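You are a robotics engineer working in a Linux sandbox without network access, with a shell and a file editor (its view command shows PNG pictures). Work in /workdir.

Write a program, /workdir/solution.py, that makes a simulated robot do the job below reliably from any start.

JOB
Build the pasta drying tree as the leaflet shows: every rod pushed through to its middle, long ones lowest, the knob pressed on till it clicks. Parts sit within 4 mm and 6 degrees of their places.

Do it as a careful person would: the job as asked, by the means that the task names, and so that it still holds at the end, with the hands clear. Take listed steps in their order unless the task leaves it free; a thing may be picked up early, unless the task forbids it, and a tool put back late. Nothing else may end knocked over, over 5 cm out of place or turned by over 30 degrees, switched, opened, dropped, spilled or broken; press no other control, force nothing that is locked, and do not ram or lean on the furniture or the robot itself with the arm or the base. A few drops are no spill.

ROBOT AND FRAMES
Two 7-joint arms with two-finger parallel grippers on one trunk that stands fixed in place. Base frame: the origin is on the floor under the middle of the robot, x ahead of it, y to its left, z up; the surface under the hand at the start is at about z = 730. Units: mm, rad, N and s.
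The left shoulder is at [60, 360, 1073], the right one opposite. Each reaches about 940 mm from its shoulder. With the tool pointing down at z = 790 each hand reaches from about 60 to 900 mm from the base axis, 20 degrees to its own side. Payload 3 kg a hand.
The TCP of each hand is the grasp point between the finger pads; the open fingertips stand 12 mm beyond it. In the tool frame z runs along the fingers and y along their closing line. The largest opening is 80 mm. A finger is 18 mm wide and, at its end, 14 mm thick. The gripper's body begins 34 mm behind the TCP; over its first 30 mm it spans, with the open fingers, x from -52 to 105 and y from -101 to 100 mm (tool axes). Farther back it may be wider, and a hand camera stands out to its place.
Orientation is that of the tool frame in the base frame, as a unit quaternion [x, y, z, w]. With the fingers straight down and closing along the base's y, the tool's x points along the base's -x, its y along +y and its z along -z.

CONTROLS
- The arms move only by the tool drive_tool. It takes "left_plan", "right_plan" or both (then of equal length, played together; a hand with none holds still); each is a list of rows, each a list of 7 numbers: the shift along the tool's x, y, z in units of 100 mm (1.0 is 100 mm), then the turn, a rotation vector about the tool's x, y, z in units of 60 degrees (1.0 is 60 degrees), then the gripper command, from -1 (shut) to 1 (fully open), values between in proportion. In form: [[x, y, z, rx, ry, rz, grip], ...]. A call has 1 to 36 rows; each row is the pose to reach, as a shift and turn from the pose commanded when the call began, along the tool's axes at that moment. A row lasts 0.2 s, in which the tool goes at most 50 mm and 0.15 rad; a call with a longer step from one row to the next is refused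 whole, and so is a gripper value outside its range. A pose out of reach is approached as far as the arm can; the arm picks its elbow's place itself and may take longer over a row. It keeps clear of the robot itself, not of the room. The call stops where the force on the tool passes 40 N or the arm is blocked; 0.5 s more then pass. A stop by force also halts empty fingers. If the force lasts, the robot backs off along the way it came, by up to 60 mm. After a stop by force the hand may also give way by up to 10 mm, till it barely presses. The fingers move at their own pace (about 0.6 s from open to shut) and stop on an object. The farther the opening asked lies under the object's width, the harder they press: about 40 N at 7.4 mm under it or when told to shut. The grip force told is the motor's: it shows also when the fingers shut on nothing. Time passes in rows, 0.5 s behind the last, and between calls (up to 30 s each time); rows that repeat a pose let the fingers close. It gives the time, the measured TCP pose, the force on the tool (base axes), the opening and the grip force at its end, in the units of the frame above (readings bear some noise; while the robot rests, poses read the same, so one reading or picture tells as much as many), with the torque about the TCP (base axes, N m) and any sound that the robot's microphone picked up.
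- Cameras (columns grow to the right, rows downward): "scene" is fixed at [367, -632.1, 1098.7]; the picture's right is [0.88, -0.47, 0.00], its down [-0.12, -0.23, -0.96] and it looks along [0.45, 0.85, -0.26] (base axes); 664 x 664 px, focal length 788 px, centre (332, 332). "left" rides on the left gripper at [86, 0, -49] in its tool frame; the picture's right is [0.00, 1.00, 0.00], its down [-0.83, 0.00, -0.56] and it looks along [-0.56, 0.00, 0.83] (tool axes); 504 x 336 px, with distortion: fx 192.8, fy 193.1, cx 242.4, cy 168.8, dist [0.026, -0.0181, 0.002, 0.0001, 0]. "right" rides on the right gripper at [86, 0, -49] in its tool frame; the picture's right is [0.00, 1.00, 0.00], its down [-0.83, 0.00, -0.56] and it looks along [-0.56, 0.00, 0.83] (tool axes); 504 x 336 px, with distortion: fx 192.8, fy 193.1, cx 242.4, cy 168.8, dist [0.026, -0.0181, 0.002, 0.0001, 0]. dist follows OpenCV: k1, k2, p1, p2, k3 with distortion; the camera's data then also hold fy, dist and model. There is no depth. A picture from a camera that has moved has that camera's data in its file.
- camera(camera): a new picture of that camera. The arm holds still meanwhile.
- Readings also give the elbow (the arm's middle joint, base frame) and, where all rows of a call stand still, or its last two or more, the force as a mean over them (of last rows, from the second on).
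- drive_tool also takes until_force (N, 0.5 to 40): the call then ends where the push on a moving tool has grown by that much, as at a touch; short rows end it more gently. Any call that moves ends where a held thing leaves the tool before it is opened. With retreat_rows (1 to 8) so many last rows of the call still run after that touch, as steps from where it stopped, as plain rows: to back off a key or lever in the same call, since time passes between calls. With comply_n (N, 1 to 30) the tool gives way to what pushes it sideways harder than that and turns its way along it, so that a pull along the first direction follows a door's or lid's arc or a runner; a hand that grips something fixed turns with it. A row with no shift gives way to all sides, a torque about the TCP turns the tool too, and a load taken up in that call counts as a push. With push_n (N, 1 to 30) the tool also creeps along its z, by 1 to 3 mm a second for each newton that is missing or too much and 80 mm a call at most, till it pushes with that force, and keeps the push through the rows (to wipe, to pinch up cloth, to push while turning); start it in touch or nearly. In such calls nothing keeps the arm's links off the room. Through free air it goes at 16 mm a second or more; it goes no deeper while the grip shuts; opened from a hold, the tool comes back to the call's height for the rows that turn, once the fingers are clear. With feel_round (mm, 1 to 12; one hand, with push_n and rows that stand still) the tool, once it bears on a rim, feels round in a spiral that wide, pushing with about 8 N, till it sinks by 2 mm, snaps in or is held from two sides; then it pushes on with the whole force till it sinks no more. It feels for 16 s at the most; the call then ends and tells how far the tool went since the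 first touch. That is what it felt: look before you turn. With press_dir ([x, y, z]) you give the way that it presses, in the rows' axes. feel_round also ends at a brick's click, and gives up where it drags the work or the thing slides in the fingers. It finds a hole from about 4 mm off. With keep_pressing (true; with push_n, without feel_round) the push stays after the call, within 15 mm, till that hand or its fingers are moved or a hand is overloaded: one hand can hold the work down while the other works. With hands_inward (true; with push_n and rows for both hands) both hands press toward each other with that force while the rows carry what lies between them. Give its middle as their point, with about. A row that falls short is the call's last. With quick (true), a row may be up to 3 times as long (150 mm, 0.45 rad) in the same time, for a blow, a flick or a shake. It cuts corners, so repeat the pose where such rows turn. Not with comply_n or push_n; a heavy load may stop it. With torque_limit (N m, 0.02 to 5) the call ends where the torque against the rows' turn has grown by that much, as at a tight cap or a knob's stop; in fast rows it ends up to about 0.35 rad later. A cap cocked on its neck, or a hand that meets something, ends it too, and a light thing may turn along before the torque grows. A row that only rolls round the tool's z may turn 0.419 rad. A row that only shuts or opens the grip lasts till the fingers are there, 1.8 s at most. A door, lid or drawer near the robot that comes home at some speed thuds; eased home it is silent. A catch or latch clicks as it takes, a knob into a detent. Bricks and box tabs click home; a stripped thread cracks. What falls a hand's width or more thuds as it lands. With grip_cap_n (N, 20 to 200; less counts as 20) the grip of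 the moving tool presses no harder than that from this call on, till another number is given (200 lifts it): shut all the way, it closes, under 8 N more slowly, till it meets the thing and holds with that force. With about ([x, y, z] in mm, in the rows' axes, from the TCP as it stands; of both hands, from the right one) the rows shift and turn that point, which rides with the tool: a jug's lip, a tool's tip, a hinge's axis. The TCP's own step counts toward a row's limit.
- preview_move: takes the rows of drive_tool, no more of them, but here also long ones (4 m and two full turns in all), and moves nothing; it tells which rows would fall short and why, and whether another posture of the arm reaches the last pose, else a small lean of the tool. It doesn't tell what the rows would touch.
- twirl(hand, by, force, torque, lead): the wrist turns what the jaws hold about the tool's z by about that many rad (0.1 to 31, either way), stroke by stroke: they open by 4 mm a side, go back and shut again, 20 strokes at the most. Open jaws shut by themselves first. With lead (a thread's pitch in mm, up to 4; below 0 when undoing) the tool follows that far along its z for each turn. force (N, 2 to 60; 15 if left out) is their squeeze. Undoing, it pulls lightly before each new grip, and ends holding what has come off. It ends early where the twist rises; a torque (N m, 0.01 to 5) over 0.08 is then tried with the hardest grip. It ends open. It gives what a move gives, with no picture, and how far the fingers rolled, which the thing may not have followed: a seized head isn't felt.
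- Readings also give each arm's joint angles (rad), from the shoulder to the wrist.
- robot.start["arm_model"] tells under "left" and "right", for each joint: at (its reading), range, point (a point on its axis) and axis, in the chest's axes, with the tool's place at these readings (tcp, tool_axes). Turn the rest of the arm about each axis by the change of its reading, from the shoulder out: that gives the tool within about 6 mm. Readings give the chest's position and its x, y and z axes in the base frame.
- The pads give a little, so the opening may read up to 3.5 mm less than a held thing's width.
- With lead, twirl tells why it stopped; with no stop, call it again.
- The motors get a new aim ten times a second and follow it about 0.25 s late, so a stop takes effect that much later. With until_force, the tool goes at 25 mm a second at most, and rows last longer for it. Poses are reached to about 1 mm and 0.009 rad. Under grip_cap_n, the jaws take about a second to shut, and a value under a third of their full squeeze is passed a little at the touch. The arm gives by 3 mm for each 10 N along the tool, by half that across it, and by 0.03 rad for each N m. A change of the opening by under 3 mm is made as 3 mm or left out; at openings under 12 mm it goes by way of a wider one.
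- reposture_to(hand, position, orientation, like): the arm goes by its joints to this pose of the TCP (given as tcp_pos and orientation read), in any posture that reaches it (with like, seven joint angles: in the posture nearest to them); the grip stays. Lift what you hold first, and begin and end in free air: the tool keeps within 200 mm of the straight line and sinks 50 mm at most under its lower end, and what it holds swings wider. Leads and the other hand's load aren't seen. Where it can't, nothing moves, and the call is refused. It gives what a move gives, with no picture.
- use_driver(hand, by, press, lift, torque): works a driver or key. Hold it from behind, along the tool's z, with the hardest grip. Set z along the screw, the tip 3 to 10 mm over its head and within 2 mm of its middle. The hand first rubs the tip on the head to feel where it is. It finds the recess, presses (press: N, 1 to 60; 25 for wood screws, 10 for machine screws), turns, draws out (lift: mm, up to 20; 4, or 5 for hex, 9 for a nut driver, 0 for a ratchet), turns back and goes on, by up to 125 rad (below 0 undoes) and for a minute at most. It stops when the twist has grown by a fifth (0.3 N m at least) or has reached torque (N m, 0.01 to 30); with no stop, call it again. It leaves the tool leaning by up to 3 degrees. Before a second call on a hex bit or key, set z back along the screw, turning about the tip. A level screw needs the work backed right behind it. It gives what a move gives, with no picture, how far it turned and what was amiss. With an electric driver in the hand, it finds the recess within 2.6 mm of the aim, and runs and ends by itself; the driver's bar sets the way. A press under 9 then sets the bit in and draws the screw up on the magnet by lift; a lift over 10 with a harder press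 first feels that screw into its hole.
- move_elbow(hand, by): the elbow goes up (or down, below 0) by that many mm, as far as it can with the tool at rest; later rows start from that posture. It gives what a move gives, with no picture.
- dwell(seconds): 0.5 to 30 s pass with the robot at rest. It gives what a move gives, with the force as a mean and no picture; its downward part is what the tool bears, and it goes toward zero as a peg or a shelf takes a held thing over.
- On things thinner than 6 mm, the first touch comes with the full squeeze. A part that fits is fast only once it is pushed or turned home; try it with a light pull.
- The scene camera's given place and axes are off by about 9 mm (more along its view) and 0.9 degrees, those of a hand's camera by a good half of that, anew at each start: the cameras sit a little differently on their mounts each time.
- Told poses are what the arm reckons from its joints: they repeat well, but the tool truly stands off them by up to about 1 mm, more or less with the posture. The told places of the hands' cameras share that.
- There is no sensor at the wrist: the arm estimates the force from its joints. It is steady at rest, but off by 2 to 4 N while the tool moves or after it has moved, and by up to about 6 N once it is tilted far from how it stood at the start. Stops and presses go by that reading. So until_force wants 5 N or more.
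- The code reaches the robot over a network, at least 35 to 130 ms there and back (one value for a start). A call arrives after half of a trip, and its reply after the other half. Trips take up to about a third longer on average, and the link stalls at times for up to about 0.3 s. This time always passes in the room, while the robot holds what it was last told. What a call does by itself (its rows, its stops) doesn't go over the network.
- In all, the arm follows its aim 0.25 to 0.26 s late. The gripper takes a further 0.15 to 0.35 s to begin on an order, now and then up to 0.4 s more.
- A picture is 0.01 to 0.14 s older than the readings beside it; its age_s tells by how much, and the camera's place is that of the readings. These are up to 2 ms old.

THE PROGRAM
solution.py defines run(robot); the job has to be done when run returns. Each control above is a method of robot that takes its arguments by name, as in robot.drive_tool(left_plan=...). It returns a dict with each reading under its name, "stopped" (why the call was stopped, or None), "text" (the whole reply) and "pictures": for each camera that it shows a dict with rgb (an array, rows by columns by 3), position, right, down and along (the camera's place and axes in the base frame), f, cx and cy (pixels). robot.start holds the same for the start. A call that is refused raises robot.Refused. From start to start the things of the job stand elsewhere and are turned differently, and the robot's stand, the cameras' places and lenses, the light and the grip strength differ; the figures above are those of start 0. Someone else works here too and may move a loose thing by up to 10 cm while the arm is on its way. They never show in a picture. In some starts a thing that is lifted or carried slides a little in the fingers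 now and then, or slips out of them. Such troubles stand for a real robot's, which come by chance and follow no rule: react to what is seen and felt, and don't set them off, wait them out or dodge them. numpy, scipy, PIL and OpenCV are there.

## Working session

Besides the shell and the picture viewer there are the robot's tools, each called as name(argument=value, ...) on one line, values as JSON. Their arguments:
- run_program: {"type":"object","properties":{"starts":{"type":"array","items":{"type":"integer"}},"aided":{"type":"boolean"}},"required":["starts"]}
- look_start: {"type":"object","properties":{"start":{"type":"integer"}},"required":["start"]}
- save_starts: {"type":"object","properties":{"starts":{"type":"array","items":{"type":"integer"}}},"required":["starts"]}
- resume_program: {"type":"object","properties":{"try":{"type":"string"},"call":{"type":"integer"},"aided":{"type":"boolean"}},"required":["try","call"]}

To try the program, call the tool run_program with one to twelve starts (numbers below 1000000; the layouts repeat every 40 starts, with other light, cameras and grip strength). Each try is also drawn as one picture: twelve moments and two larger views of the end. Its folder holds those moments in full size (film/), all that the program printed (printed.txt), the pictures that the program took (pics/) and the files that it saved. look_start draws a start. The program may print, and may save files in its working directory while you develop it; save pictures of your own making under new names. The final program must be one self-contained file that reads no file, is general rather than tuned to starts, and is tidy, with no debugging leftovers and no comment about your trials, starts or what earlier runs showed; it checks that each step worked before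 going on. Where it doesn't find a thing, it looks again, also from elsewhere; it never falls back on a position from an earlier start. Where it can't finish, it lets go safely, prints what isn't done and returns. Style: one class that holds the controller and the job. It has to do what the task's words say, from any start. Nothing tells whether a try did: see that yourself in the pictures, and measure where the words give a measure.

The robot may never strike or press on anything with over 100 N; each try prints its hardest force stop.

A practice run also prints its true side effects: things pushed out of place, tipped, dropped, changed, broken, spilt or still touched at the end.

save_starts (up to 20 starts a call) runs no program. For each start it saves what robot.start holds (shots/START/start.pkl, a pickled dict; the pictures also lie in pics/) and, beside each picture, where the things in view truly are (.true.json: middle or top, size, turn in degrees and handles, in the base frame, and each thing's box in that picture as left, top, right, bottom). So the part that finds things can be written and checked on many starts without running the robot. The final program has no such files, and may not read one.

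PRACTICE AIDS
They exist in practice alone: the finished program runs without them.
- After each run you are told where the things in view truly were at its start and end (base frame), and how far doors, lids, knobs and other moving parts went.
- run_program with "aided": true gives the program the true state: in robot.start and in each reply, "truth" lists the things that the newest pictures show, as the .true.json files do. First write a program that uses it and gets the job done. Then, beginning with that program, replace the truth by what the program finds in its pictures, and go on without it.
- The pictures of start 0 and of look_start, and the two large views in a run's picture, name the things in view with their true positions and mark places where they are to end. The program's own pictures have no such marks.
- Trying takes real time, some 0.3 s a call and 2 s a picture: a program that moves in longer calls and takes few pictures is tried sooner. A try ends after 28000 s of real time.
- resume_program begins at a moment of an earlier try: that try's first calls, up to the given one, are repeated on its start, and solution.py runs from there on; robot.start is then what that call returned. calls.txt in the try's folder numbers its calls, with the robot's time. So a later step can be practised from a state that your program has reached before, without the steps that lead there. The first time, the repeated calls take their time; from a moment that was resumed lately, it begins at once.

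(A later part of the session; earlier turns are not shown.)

```bash
cd /workdir; cat dev/p3_motion.py dev/p4_look.py dev/p5_plan.py
```

```text
class PastaTree:
    """The controller of both arms and the job."""

    def __init__(self, robot):
        self.robot = robot
        self.random = np.random.default_rng(0)
        self.arms = {}
        for side in SIDES:
            model = robot.start["arm_model"][side]
            ends = np.array(model["range"]) * JOINT_SIGN[side][:, None]
            self.arms[side] = SimpleNamespace(
                side=side, shoulder=np.add(model["point"][0], robot.start["chest position"]),
                low=ends.min(1) + 0.04, high=ends.max(1) - 0.04, opening=80.0, held=None, origin=None, cost=0.0)
        self.clicked = False
        self.knob_moves = 0
        self.shoved = np.zeros(2)
        self.take_readings(robot.start)
        for arm in self.arms.values():
            arm.aim = arm.tool
        self.cameras = {name: SimpleNamespace(pose=T, told=T, gain=1.0) for name, T in
                        (("left", MOUNT), ("right", MOUNT), ("scene", told_pose(robot.start["pictures"]["scene"])))}
        self.parts = []
        self.keep_out = []
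        self.near_edge = 0.0
        self.fixtures = [block(np.eye(4), (700, 0, TABLE_Z - 200), (1500, 1500, 200))]

    # ------------------------------------------------------------ driving the arms

    def take_readings(self, reply):
        self.reply = reply
        self.clicked |= bool(re.search(r"heard:.*(snap|click)", reply["text"]))
        for side, arm in self.arms.items():
            arm.tool = pose(reply[side + "_tcp_pos"], Rotation.from_quat(reply[side + "_orientation"]).as_matrix())
            arm.q = np.array(reply[side + "_joint angles"]) * JOINT_SIGN[side]
            arm.width = reply[side + "_gripper_width"]
            arm.force = np.array(reply[side + "_wrist_force"])

    def drive(self, arm, tools, **options):
        """Plays these tool poses as rows. Tells whether the arm got through them."""
        for first in range(0, len(tools), 36):
            rows = [[*(step_of(inv(arm.aim) @ tool) / np.repeat((100, 60 * DEG), 3)).tolist(), arm.opening / 40 - 1]
                    for tool in tools[first:first + 36]]
            try:
                self.take_readings(self.robot.drive_tool(**{arm.side + "_plan": rows}, **options))
            except self.robot.Refused:
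                return False
            if self.reply["stopped"] or "out of reach" in self.reply["text"]:
                arm.aim = arm.tool
                return False
            arm.aim = tools[first:first + 36][-1]
        return True

    @staticmethod
    def straight(start, end, stride=30.0):
        distance, angle = apart(start, end)
        count = int(np.ceil(max(distance / stride, angle / (stride * 0.004), 1e-6)))
        return [between(start, end, (k + 1) / count) for k in range(count)]

    def line(self, arm, tool, stride=30.0, **options):
        return self.drive(arm, self.straight(arm.aim, tool, stride), **options)

    def set_jaws(self, arm, opening, **options):
        arm.opening = float(np.clip(opening, 0, 80))
        self.drive(arm, [arm.aim] * 2, **options)

    # ------------------------------------------------------------ keeping clear

    def other(self, arm):
        return self.arms[SIDES[arm.side == "left"]]

    def obstacles(self, arm, without=()):
        """Everything that this arm has to keep clear of, as blocks; without names parts or the other arm."""
        blocks, other = self.fixtures + self.keep_out, self.other(arm)
        if not among(other, without):
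            blocks = blocks + arm_blocks(other, other.q)
        for part in self.parts:
            if part is not arm.held and not among(part, without):
                blocks = blocks + part_blocks(part.kind, self.place_of(part))
        return blocks

    def place_of(self, part):
        """A part's pose in the base frame; that of a held part is kept in the tool's frame."""
        return part.pose if part.hand is None else part.hand.aim @ part.pose

    @staticmethod
    def hand_shape(arm):
        shape = hand_balls(max(arm.opening, arm.width))
        return shape if arm.held is None else np.r_[shape, moved_balls(arm.held.pose, part_balls(arm.held.kind))]

    @staticmethod
    def room(arm, q, shape, blocks):
        """The clearance of the whole arm at these postures; the links get an extra allowance."""
        links = link_poses(arm.shoulder, q)
        return np.minimum(clearance(moved_balls(links[..., 7, :, :], shape), blocks),
                          clearance(arm_balls(links), blocks) - 5)

    def good_postures(self, arm, tool, blocks, near=None):
        """Clear postures for a tool pose with their costs, the best first."""
        q = postures(arm, tool)
        gap = clearance(arm_balls(link_poses(arm.shoulder, q)), blocks)
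        cost = strain(arm, q) + (np.maximum(45 - gap, 0) / 30) ** 2
        if near is not None:
            cost = cost + 0.04 * ((q - near) ** 2).sum(1)
        order = [k for k in np.argsort(cost) if gap[k] > 12]
        return q[order], cost[order]

    def posture_for(self, arm, tools, blocks, near=None):
        """The best posture at the first of these poses from which the arm can follow the others."""
        candidates, costs = self.good_postures(arm, tools[0], blocks, near)
        steps = [T for a, b in zip(tools, tools[1:]) for T in self.straight(a, b, 40)]
        best, tried = (None, np.inf), []
        for q, cost in zip(candidates, costs):
            if cost >= best[1] or len(tried) == 4:
                break
            if any(abs(q - other).max() < 0.4 for other in tried):
                continue
            tried.append(q)
            path = follow(arm, q, [tools[0]] + steps)
            if path is not None:
                gap = clearance(arm_balls(link_poses(arm.shoulder, path)), blocks).min()
                cost += strain(arm, path).max() - strain(arm, q) + tightness(gap - 8, 20)
                best = min(best, (q, cost), key=lambda pair: pair[1])
        return best

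    def route(self, arm, goal):
        """Clear joint waypoints from here to the goal, or None; a load stays low and over the board if it can."""
        shape, blocks = self.hand_shape(arm), self.obstacles(arm)
        ends = np.array([arm.q, goal])
        end_tools = link_poses(arm.shoulder, ends)[:, 7]
        end_room = self.room(arm, ends, shape, blocks)
        nodes = list(ends)
        for q, tool in zip(ends, end_tools):
            for shift in (60 * Z, 140 * Z, 240 * Z, 120 * Z - 90 * X, -90 * tool[:3, 2], 80 * Z - 120 * tool[:3, 2]):
                path = follow(arm, q, self.straight(tool, shifted(tool, shift), 60))
                nodes += [] if path is None else [path[-1]]
        pairs = np.array(nodes)[self.random.integers(len(nodes), size=(2, 200))]
        mixed = pairs[0] + (pairs[1] - pairs[0]) * self.random.random((200, 1))
        mixed += self.random.normal(size=mixed.shape) * self.random.uniform(0.05, 0.45, (200, 1))
        direct = np.linspace(arm.q, goal, 160)
        shifts = self.random.normal(0, 0.22, (160, 3, 1))
        aside = np.linalg.pinv(jacobian(link_poses(arm.shoulder, direct)))[..., :3] @ shifts
        nodes = np.r_[nodes, np.clip(np.r_[mixed, direct + aside[..., 0]], arm.low + 0.1, arm.high - 0.1)]
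        load = np.r_[0 * Z if arm.held is None else middle_of(arm.held.kind, arm.held.pose), 1]
        end_loads = end_tools[:, :3] @ load

        def is_clear(q, margin, over_table):
            tools = link_poses(arm.shoulder, q)[:, 7]
            away = np.linalg.norm(tools[:, None, :3, 3] - end_tools[:, :3, 3], axis=-1)
            clear = self.room(arm, q, shape, blocks) > np.minimum(margin, (end_room - 1.5 + 0.15 * away).min(1))
            if over_table:
                x, _, z = (tools[:, :3] @ load).T
                clear &= (x > min(end_loads[:, 0].min() - 25, self.near_edge)) & (z < end_loads[:, 2].max() + 130)
            return clear

        for margin, care in [(25, 0), (15, 0)] if arm.held is None else [(25, 1), (22, 0.1), (15, 0)]:
            usable = nodes[is_clear(nodes, margin, care) | (np.arange(len(nodes)) < 2)]
            loads = link_poses(arm.shoulder, usable)[:, 7, :3] @ load
            risk = (np.maximum(loads[:, 2] - BOARD_Z, 80) / 150) ** 2
            risk += (np.maximum(self.near_edge + 60 - loads[:, 0], 0) / 60) ** 2
            length = np.linalg.norm((usable[:, None] - usable) * (2, 2, 1.5, 1.5, 1, 1, 0.6), axis=-1) + 0.2
            length += care * cdist(loads, loads) * (risk[:, None] + risk) / 400

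            @functools.cache
            def is_open(a, b):
                count = int(np.linalg.norm(usable[a] - usable[b]) / 0.03) + 3
                leg = np.linspace(usable[a], usable[b], count)
                return is_clear(leg[::5], margin, care).all() and is_clear(leg, margin, care).all()

            path = open_path(length, is_open, 80)
            if path is None and (short_legs := open_path(length ** 3, is_open, 200)):
                along = np.isin(np.arange(len(usable)), short_legs)
                path = open_path(length * np.outer(along, along), is_open, 200) or short_legs
            if path:
                return usable[path[1:]]
        return None

    def travel(self, arm, goal, make_way=True):
        """Takes the arm through free air to a posture."""
        waypoints = self.route(arm, goal)
        if waypoints is None and make_way and self.other(arm).held is None:
            self.park(self.other(arm), make_way=False)
            waypoints = self.route(arm, goal)
        if waypoints is None:
            raise Setback(f"there is no clear way for the {arm.side} arm")
        self.pass_through(arm, waypoints)

    def pass_through(self, arm, waypoints):
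        for start, end in zip([arm.q, *waypoints], waypoints):
            count = int(abs((end - start) * (1, 1, 1, 1, 0.8, 1, 0.5)).max() / 0.9) + 1
            for q in np.linspace(start, end, count + 1)[1:]:
                tool = link_poses(arm.shoulder, q)[7]
                try:
                    self.take_readings(self.robot.reposture_to(
                        hand=arm.side, position=tool[:3, 3].tolist(), like=(q * JOINT_SIGN[arm.side]).tolist(),
                        orientation=Rotation.from_matrix(tool[:3, :3]).as_quat().tolist()))
                    arm.aim = arm.tool if self.reply["stopped"] else tool
                except self.robot.Refused:
                    count = int(abs(q - arm.q).max() / 0.04) + 1
                    self.drive(arm, list(link_poses(arm.shoulder, np.linspace(arm.q, q, count + 1)[1:])[:, 7]))
                if apart(arm.aim, tool)[0] > 5 or self.reply["stopped"]:
                    raise Setback(f"the {arm.side} arm stopped on its way: {self.reply['stopped']}")

    def park(self, arm, make_way=True):
        """Takes a hand up and aside; with a load it stays over the table."""
        side = np.sign(arm.shoulder[1])
        place = frame((430, 500 * side, 1110) if arm.held is None else (self.near_edge + 60, 300 * side, 1120), -Z, -X)
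        if apart(arm.aim, place)[0] > 10:
            q, _ = self.posture_for(arm, [place], self.obstacles(arm, [self.other(arm)]), arm.q)
            if q is None:
                raise Setback(f"the {arm.side} arm can't get out of the way")
            self.travel(arm, q, make_way)

    def sweep(self, arm, q, tools):
        """The postures along straight lines from q through these poses, or None if the arm can't follow."""
        ends = [link_poses(arm.shoulder, q)[7], *tools]
        return follow(arm, q, [T for a, b in zip(ends, ends[1:]) for T in self.straight(a, b, 40)])

    def approach(self, arm, plan):
        """Travels to where a plan begins, after the other arm has left the room that the plan needs."""
        other, path = self.other(arm), self.sweep(arm, plan.q, plan.tools)
        if self.room(arm, path, self.hand_shape(arm), arm_blocks(other, other.q)).min() < 20:
            self.park(other)
        self.travel(arm, plan.q)

    def withdraw(self, arm):
        """Draws an open hand back from whatever is near, along its fingers if that way is clear."""
        shape, blocks, back = self.hand_shape(arm), self.obstacles(arm), -arm.aim[:3, 2]

        def merit(tool):
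            path = follow(arm, arm.q, np.linspace(arm.aim, tool, 9)[1:])
            return -np.inf if path is None else np.minimum(self.room(arm, path, shape, blocks), 2).sum()

        ends = [shifted(arm.aim, HOVER * unit(way)) for way in (back, back + Z, Z, Z - X, -X)]
        self.line(arm, max(ends, key=merit), 15)

    def viewpoint(self, arm, sights, wishes, slopes, distance, reserved, unlike):
        """The posture in which a hand's camera looks from as near to one of the wished directions as it can.

        sights pairs points with the blocks that must not hide them; the camera aims at the first.
        The hand keeps out of the reserved blocks and prefers to stand unlike the given tool poses.
        """
        shape, blocks, target = self.hand_shape(arm), [*self.obstacles(arm), *reserved], sights[0][0]
        options, bearings = [], np.arange(0, 360, 15) * DEG
        for bearing, slope, far in itertools.product(bearings, np.multiply(slopes, DEG), (1, 1.25, 1.6)):
            along = np.array((np.cos(slope) * np.cos(bearing), np.cos(slope) * np.sin(bearing), -np.sin(slope)))
            cost = (min(angle_between(along, wish) for wish in wishes) / 0.45) ** 2 + 2 * (far - 1)
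            options.append((cost, frame(target - along * distance * far, along, np.cross(Z, along))))
        best = (None, np.inf)
        for cost, camera in sorted(options, key=lambda option: option[0]):
            if cost > min(best[1], 16):
                break
            lines = [(np.linspace(camera[:3, 3], point, 25)[:-4], screens) for point, screens in sights]
            if any(clearance(np.c_[line, np.full(len(line), 8.0)], screens) < 0 for line, screens in lines):
                continue
            for roll in np.arange(8) * 45 * DEG:
                tool = camera @ turn(Z, roll) @ turn(X, -5 * DEG) @ inv(self.cameras[arm.side].pose)
                total = cost + sum(4 * np.exp(-(apart(tool, other)[1] / 0.9) ** 2) for other in unlike)
                if total < best[1] and clearance(moved_balls(tool, shape), blocks) > 28:
                    q, extra = self.good_postures(arm, tool, blocks, arm.q)
                    if len(q) and total + extra[0] < best[1]:
                        best = (q[0], total + extra[0])
        return best[0]

    def take_viewpoint(self, arm, sights, wishes, slopes, distance, reserved=(), unlike=()):
        """Takes the best viewpoint to which there is a clear way. Tells whether there was one."""
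        for _ in range(4):
            q = self.viewpoint(arm, sights, wishes, slopes, distance, reserved, unlike)
            if q is None:
                break
            if (waypoints := self.route(arm, q)) is not None:
                self.pass_through(arm, waypoints)
                return True
            unlike = [*unlike, link_poses(arm.shoulder, q)[7]]
< truncated lines 276-316 >
...(wish[0], wish[1] * side, -1)]
                    if self.take_viewpoint(arm, sights, wishes, range(35, 86, 10), 340, unlike=been):
                        been.append(arm.aim)
                        views += self.look(arm.side)
        finally:
            self.keep_out = []
        return views + self.look("scene")

    def calibrate(self, views, parts, reaches):
        """Finds where the cameras really sit, together with the places of these resting parts."""
        free = [(part, FLAT if part.kind in ("foot", "board") else FREE) for part in parts]
        free += [(camera, MOUNTED) for camera in self.cameras.values()]
        if reaches[0] < 5:
            free += [(view.chain[0], STAND) for view in views if view.chain[0] is not view.stands["scene"]]
        fit(views, parts, free, self.parts or parts, reaches)

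    def aim_scene_camera(self, views, parts):
        """The scene camera may be far off what is told: fits it to these parts from several aims and keeps the best."""
        scene, results = self.cameras["scene"], []
        views = [view for view in views if view.chain[-1] is scene][-1:]
        aims = itertools.product(np.linspace(-0.044, 0.044, 5), repeat=2)
        for scene.pose in [scene.pose, *(scene.told @ nudge((0, 0, 0, *aim, 0)) for aim in aims)]:
            fit(views, parts, [(scene, MOUNTED)], parts, (10, 6, 4, 3, 2))
            results.append((sum(support(views, part, parts)[0] for part in parts), scene.pose))
        scene.pose = best_of(results)

    def find_ground(self, views):
        """The board, the foot and the leaflet as the views show them; the first time the cameras are set by them."""
        board, foot = find_board(views), find_foot(views)
        if board is None or foot is None:
            return []
        if self.parts:
            standing = [part for part in self.parts if part.kind in KIT]
            fit(views, [board, foot], [(board, FLAT), (foot, FLAT)], [foot, *standing], (10, 8, 6, 4, 3, 2, 1.5))
            foot.pose = nearest([foot.pose @ turn(Z, k * np.pi / 2) for k in range(4)], self.find("foot").pose)
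        else:
            self.calibrate(self.from_hands(views), [foot, board], (16, 12, 10, 8, 6, 4, 3, 2))
            self.aim_scene_camera(views, [foot, board])
            neutral = apply(foot.pose, np.r_[ring(20) * 35, ring(20) * 55, ring(40) * 125 - FOOT_HEIGHT * Z])
            for camera in self.cameras.values():
                balance_white([view for view in views if view.chain[-1] is camera], neutral)
            self.calibrate(views, [foot, board], (2, 1.5))
        leaflet = find_leaflet(views) or next((part for part in self.parts if part.kind == "leaflet"), None)
        return [board, foot] + ([leaflet] if leaflet else [])

    def turn_socket(self, views):
        """The foot looks the same from all sides; its socket, or the post in it, tells which way it lies."""
        foot, results = self.find("foot"), []
        for foot.pose in (foot.pose, foot.pose @ turn(Z, np.pi / 2)):
            results.append((support(views, foot, self.parts)[0] + (self.part_in(STEPS[0])[0] is not None), foot.pose))
        foot.pose = best_of(results)

    def survey(self, attempt):
        """Looks the table over and finds every part anew; while one is missing, it looks again from elsewhere."""
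        first = not self.parts
        if first:
            views = self.views_of(self.robot.start["pictures"])
            rough = find_foot(views) or find_board(views)
            middle = rough.pose[:3, 3] if rough else np.array((750.0, 0, 0))
        else:
            views, middle = [], self.find("board").pose[:3, 3]
            for arm in sorted(self.arms.values(), key=lambda arm: arm.held is not None):
                self.park(arm)
        for scatter in (min(20 * attempt, 60), 100, 180):
            views = views[-7:] + self.overview(middle, scatter)
            found = self.find_ground(views)
            if not found:
                continue
            self.near_edge = found[0].pose[0, 3] - BOARD_HALF[0]
            known, seated = [part for part in self.parts if part.kind in KIT], self.seated()
            for part in seated:
                part.pose = found[1].pose @ inv(self.find("foot").pose) @ part.pose
            kept = [part for part in known if part.hand
                    or refit(views, part, SEATED if among(part, seated) else FREE, found + known) > FOUND[part.kind]]
            for kind, count in KIT.items():
                for part in kept:
                    if part.kind == kind and not any(other.kind == kind and same_place(part, other) for other in found):
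                        found.append(part)
                missing = count - sum(part.kind == kind for part in found)
                if missing:
                    found += find_parts(views, kind, found)[:missing]
            self.parts = found
            self.turn_socket(views)
            if first:
                sharp = [part for part in found if part.kind not in ("leaflet", "knob")]
                self.aim_scene_camera(views, sharp)
                self.calibrate(views, sharp, (2, 1.5))
            if sum(part.kind in KIT for part in found) == len(STEPS):
                return
        if not self.parts:
            raise Setback("the board and the foot are not to be seen")

    def watch(self, step, arm, anew=False):
        """Sets the free hand's camera to see from the side how the held part meets its place; anew, from elsewhere."""
        other, base = self.other(arm), self.find(step.base)
        now, place = self.place_of(arm.held), base.pose @ step.place
        way = place[:3, 3] - now[:3, 3]
        target = place[:3, 3] + (-(POST_HALF + 10) * unit(way) if step.kind in ROD_LENGTH else 10 * Z)
        across = unit(np.cross(Z, way) if step.kind in ROD_LENGTH else arm.aim[:3, 1] * (1, 1, 0))
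        across *= np.sign(across @ (target - other.shoulder))
        end = shifted(arm.aim, way)
        path = self.sweep(arm, arm.q, [end, end @ pose(-HOVER * Z)])
        reserved = part_blocks(step.kind, shifted(now, way))
        reserved += [] if path is None else [shape for q in path for shape in arm_blocks(arm, q)]
        leaflet = blocks_of(part for part in self.parts if part.kind == "leaflet")
        palm, _, *links = arm_blocks(arm, arm.q)
        sights = [(target, [palm, *links, *leaflet])]
        if step.kind in ROD_LENGTH and path is not None:
            outward = np.sign(place[:3, 2] @ (place - arm.aim)[:3, 3]) * place[:3, 2]
            sights.append((place[:3, 3] + 50 * outward, arm_blocks(arm, self.sweep(arm, arm.q, [end])[-1])))
        slopes = (0, 8, 16) if step.kind == "knob" else range(22, 73, 10)
        wishes = [across]
        if anew:
            last = unit((target - apply(other.aim, MOUNT[:3, 3])) * (1, 1, 0))
            wishes = [apply(turn(Z, side * (0.7 if step.kind in ROD_LENGTH else 1.4)), last) for side in (1, -1)]
        wishes = wishes - np.tan(slopes[0] * DEG) * Z
        if not any(self.take_viewpoint(other, sights[:count], wishes, slopes, distance, reserved)
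                   for count, distance in ((2, 160), (1, 160), (1, 290))) and not anew:
            raise Setback(f"the {other.side} camera can't get a view")

    def settle(self, views, axis, shifts):
        """Finds the foot and the post roughly after a push along the axis, which may have leaned or shifted them."""
        bases = foot, post = self.find("foot"), self.find("post")
        scenery = [part for part in self.parts if part.hand or among(part, bases)]
        stood, origin, results = (foot.pose, post.pose), pose(post.pose[:3, 3]), []
        for shift, lean in itertools.product(shifts, (0, -1, 1, -2, 2)):
            leaning = origin @ turn(np.cross(Z, axis), lean * DEG) @ inv(origin) @ stood[1]
            foot.pose, post.pose = shifted(stood[0], shift * axis), shifted(leaning, shift * axis)
            score = sum(support(views, base, scenery, 2)[0] for base in bases)
            results.append((score + 0.03 * (lean == 0), (foot.pose, post.pose)))
        foot.pose, post.pose = best_of(results)

    def measure(self, step, part, search=False, earlier=()):
        """Looks with all cameras at a part and at what takes it. Gives the part's pose in the base frame."""
        views = [*self.look(*CAMERAS), *earlier]
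        foot, base, before = self.find("foot"), self.find(step.base), part.pose
        bases = [foot] if base is foot else [foot, base]
        rods = [rod for rod in self.seated() if rod.kind in ROD_LENGTH and rod is not part]
        riders = [(rod, inv(base.pose) @ rod.pose) for rod in rods]
        free = [(node, STANDING[node.kind]) for node in bases]
        free += [(stand, STAND) for view in [views[0], *earlier] for stand in view.stands.values()]
        for thorough, shifts, enough in ((search, [0], FOUND["post"]), (True, range(-48, 49, 4), STILL_THERE)):
            base.pose = pose(base.pose[:3, 3], nearest(foot.pose @ symmetries("post"), base.pose)[:3, :3])
            if step.kind in ROD_LENGTH:
                self.settle(views, (base.pose @ step.place)[:3, 2], shifts)
            if thorough:
                part.pose = before
                refit(views, part, FREE, self.parts)
            fit(views, [part, *bases], [loosened(part), *free], self.parts)
            for rod, place in riders:
                rod.pose = base.pose @ place
            if self.is_seen(views, part, SEEN[part.kind]) and self.is_seen(views, base, enough):
                return end_of(chain_of(part, views[0]))
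        raise Setback(f"the {step.base} or the part for it is not where it should be")

    # ------------------------------------------------------------ planning

    def find(self, kind):
        return next(part for part in self.parts if part.kind == kind)

    def seats_for(self, step, part):
        """The poses in which a step's part may end, each with the pose from which it goes in; a long way costs more."""
        ends = self.find(step.base).pose @ step.place @ symmetries(step.kind)
        starts = ends @ pose((step.depth + STAND_OFF) * Z)
        ways = np.linalg.norm((starts - self.place_of(part))[:, :3, 3], axis=1)
        return [new_seat(end, start, (way - ways.min()) / 130) for end, start, way in zip(ends, starts, ways)]

    def resting_seats(self, part):
        """Poses just above free places on the board where a part can be laid down."""
        board, foot = self.find("board").pose, self.find("foot").pose
        others = [other for other in self.parts if other is not part]
        things = [shape for other in others for shape in part_blocks(other.kind, self.place_of(other))][1:]
        if part.kind == "knob":
            things.append(block(foot, (0, 0, 0), (0, 0, 200), ROD_LENGTH["green"] / 2))
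        middle, height = middle_of(part.kind, np.eye(4)), {"post": POST_HALF, "knob": 15}.get(part.kind, ROD_RADIUS)
        seats = []
        for x, y, way in itertools.product(range(-110, 60, 40), range(-330, 331, 30), ring(8)):
            T = board @ frame((x, y, height + 12), way, Z) @ pose(-middle)
            shape = moved_balls(T, part_balls(part.kind))
            if (abs(apply(inv(board), shape[:, :3])[:, :2]) < np.subtract(BOARD_HALF, 5)).all():
                cost = tightness(clearance(shape, things), 50) + x / 100 + 1.1 + self.random.random()
                cost += (part.kind == "knob") * 1.5 * (1 + way[0])
                rolled = [T @ turn(Z, roll * DEG) for roll in range(0, 360, 90 if part.kind == "post" else 360)]
                seats += [new_seat(end, shifted(end, LIFT * Z), cost) for end in rolled]
        return sorted(seats, key=lambda seat: seat.cost)[:48]

    def plan_placing(self, arm, grip, opening, seats, blocks):
        """The seat that suits this grip best, with the tool's poses and first posture, and its cost."""
        starts, ends = (np.array([getattr(seat, end) for seat in seats]) @ grip for end in ("start", "pose"))
        aways = ends @ pose(-HOVER * Z)
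        sweep = np.r_[np.linspace(starts, ends, 5), np.linspace(ends, aways, 4)[1:]]
        gaps = clearance(moved_balls(sweep, hand_balls(opening)), blocks).min(0)
        crossing = np.maximum((ends - starts)[:, 1, 3] * np.sign(arm.shoulder[1]), 0)
        costs = tightness(gaps - 3, 20) + crossing / 60

        def search(seat, tools):
            bound = max(least_strain(arm, tool) for tool in tools[:2])
            yield bound
            q, cost = self.posture_for(arm, tools, blocks)
            yield max(cost - bound, 0)
            return SimpleNamespace(seat=seat, tools=tools, q=q)

        options = zip(seats, costs, starts, ends, aways)
        return cheapest((seat.cost + cost, search(seat, tools)) for seat, cost, *tools in options)

    def plan_picking(self, part, seats=None, shift=None, limit=np.inf):
        """The arm and grasp by which a part is best lifted and brought to one of the seats, or else shifted.

        Under the tree a part is drawn back along the fingers instead of straight up.
        """
        blocks = self.obstacles(self.arms["left"], (part, self.arms["right"]))
        own = part_blocks(part.kind, part.pose)
        grasps = grasps_of(part.kind)
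        upright = part.pose if part.kind == "post" else frame(part.pose[:3, 3], part.pose[:3, 2], Z + 0.01 * X)

        @functools.cache
        def placing_cost(side, k):
            grip = inv(squared(inv(grasps[k].pose))) if part.kind == "post" else grasps[k].pose
            return self.plan_placing(self.arms[side], grip, grasps[k].opening, seats, blocks)[1] if seats else 0

        def search(arm, k, T):
            tool = T @ grasps[k].pose
            bound = least_strain(arm, tool)
            yield bound
            hover = tool @ pose(-HOVER * Z)
            ends = [shifted(tool, LIFT * Z), shifted(hover, 5 * Z)] if seats else [shifted(tool, shift)]
            sweep = np.linspace(tool, [hover, *ends], 5)
            gaps = clearance(moved_balls(sweep, hand_balls(grasps[k].opening)), blocks).min(0)
            costs = tightness(np.minimum(gaps[1:], gaps[0]), 10) + 2 * np.arange(len(ends))
            tools = [hover, tool, ends[costs.argmin()]]
            yield costs.min()
            yield tightness(clearance(moved_balls(tool, PALM), own) - 3, 12)
            yield placing_cost(arm.side, k)
            q, cost = self.posture_for(arm, tools, blocks)
            yield max(cost - bound, 0)
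            return SimpleNamespace(arm=arm, part=part, turned=T, grasp=grasps[k], tools=tools, q=q)

        searches = []
        for T in upright @ symmetries(part.kind):
            for k, option in enumerate(grasps):
                closing, pointing = T[2, :3] @ option.pose[:3, 1:3]
                if abs(closing) < 0.72 and pointing < 0.1:
                    cost = option.cost + 5 * closing ** 2
                    searches += [(arm.cost + cost, search(arm, k, T)) for arm in self.arms.values()]
        return cheapest(searches, limit)
```

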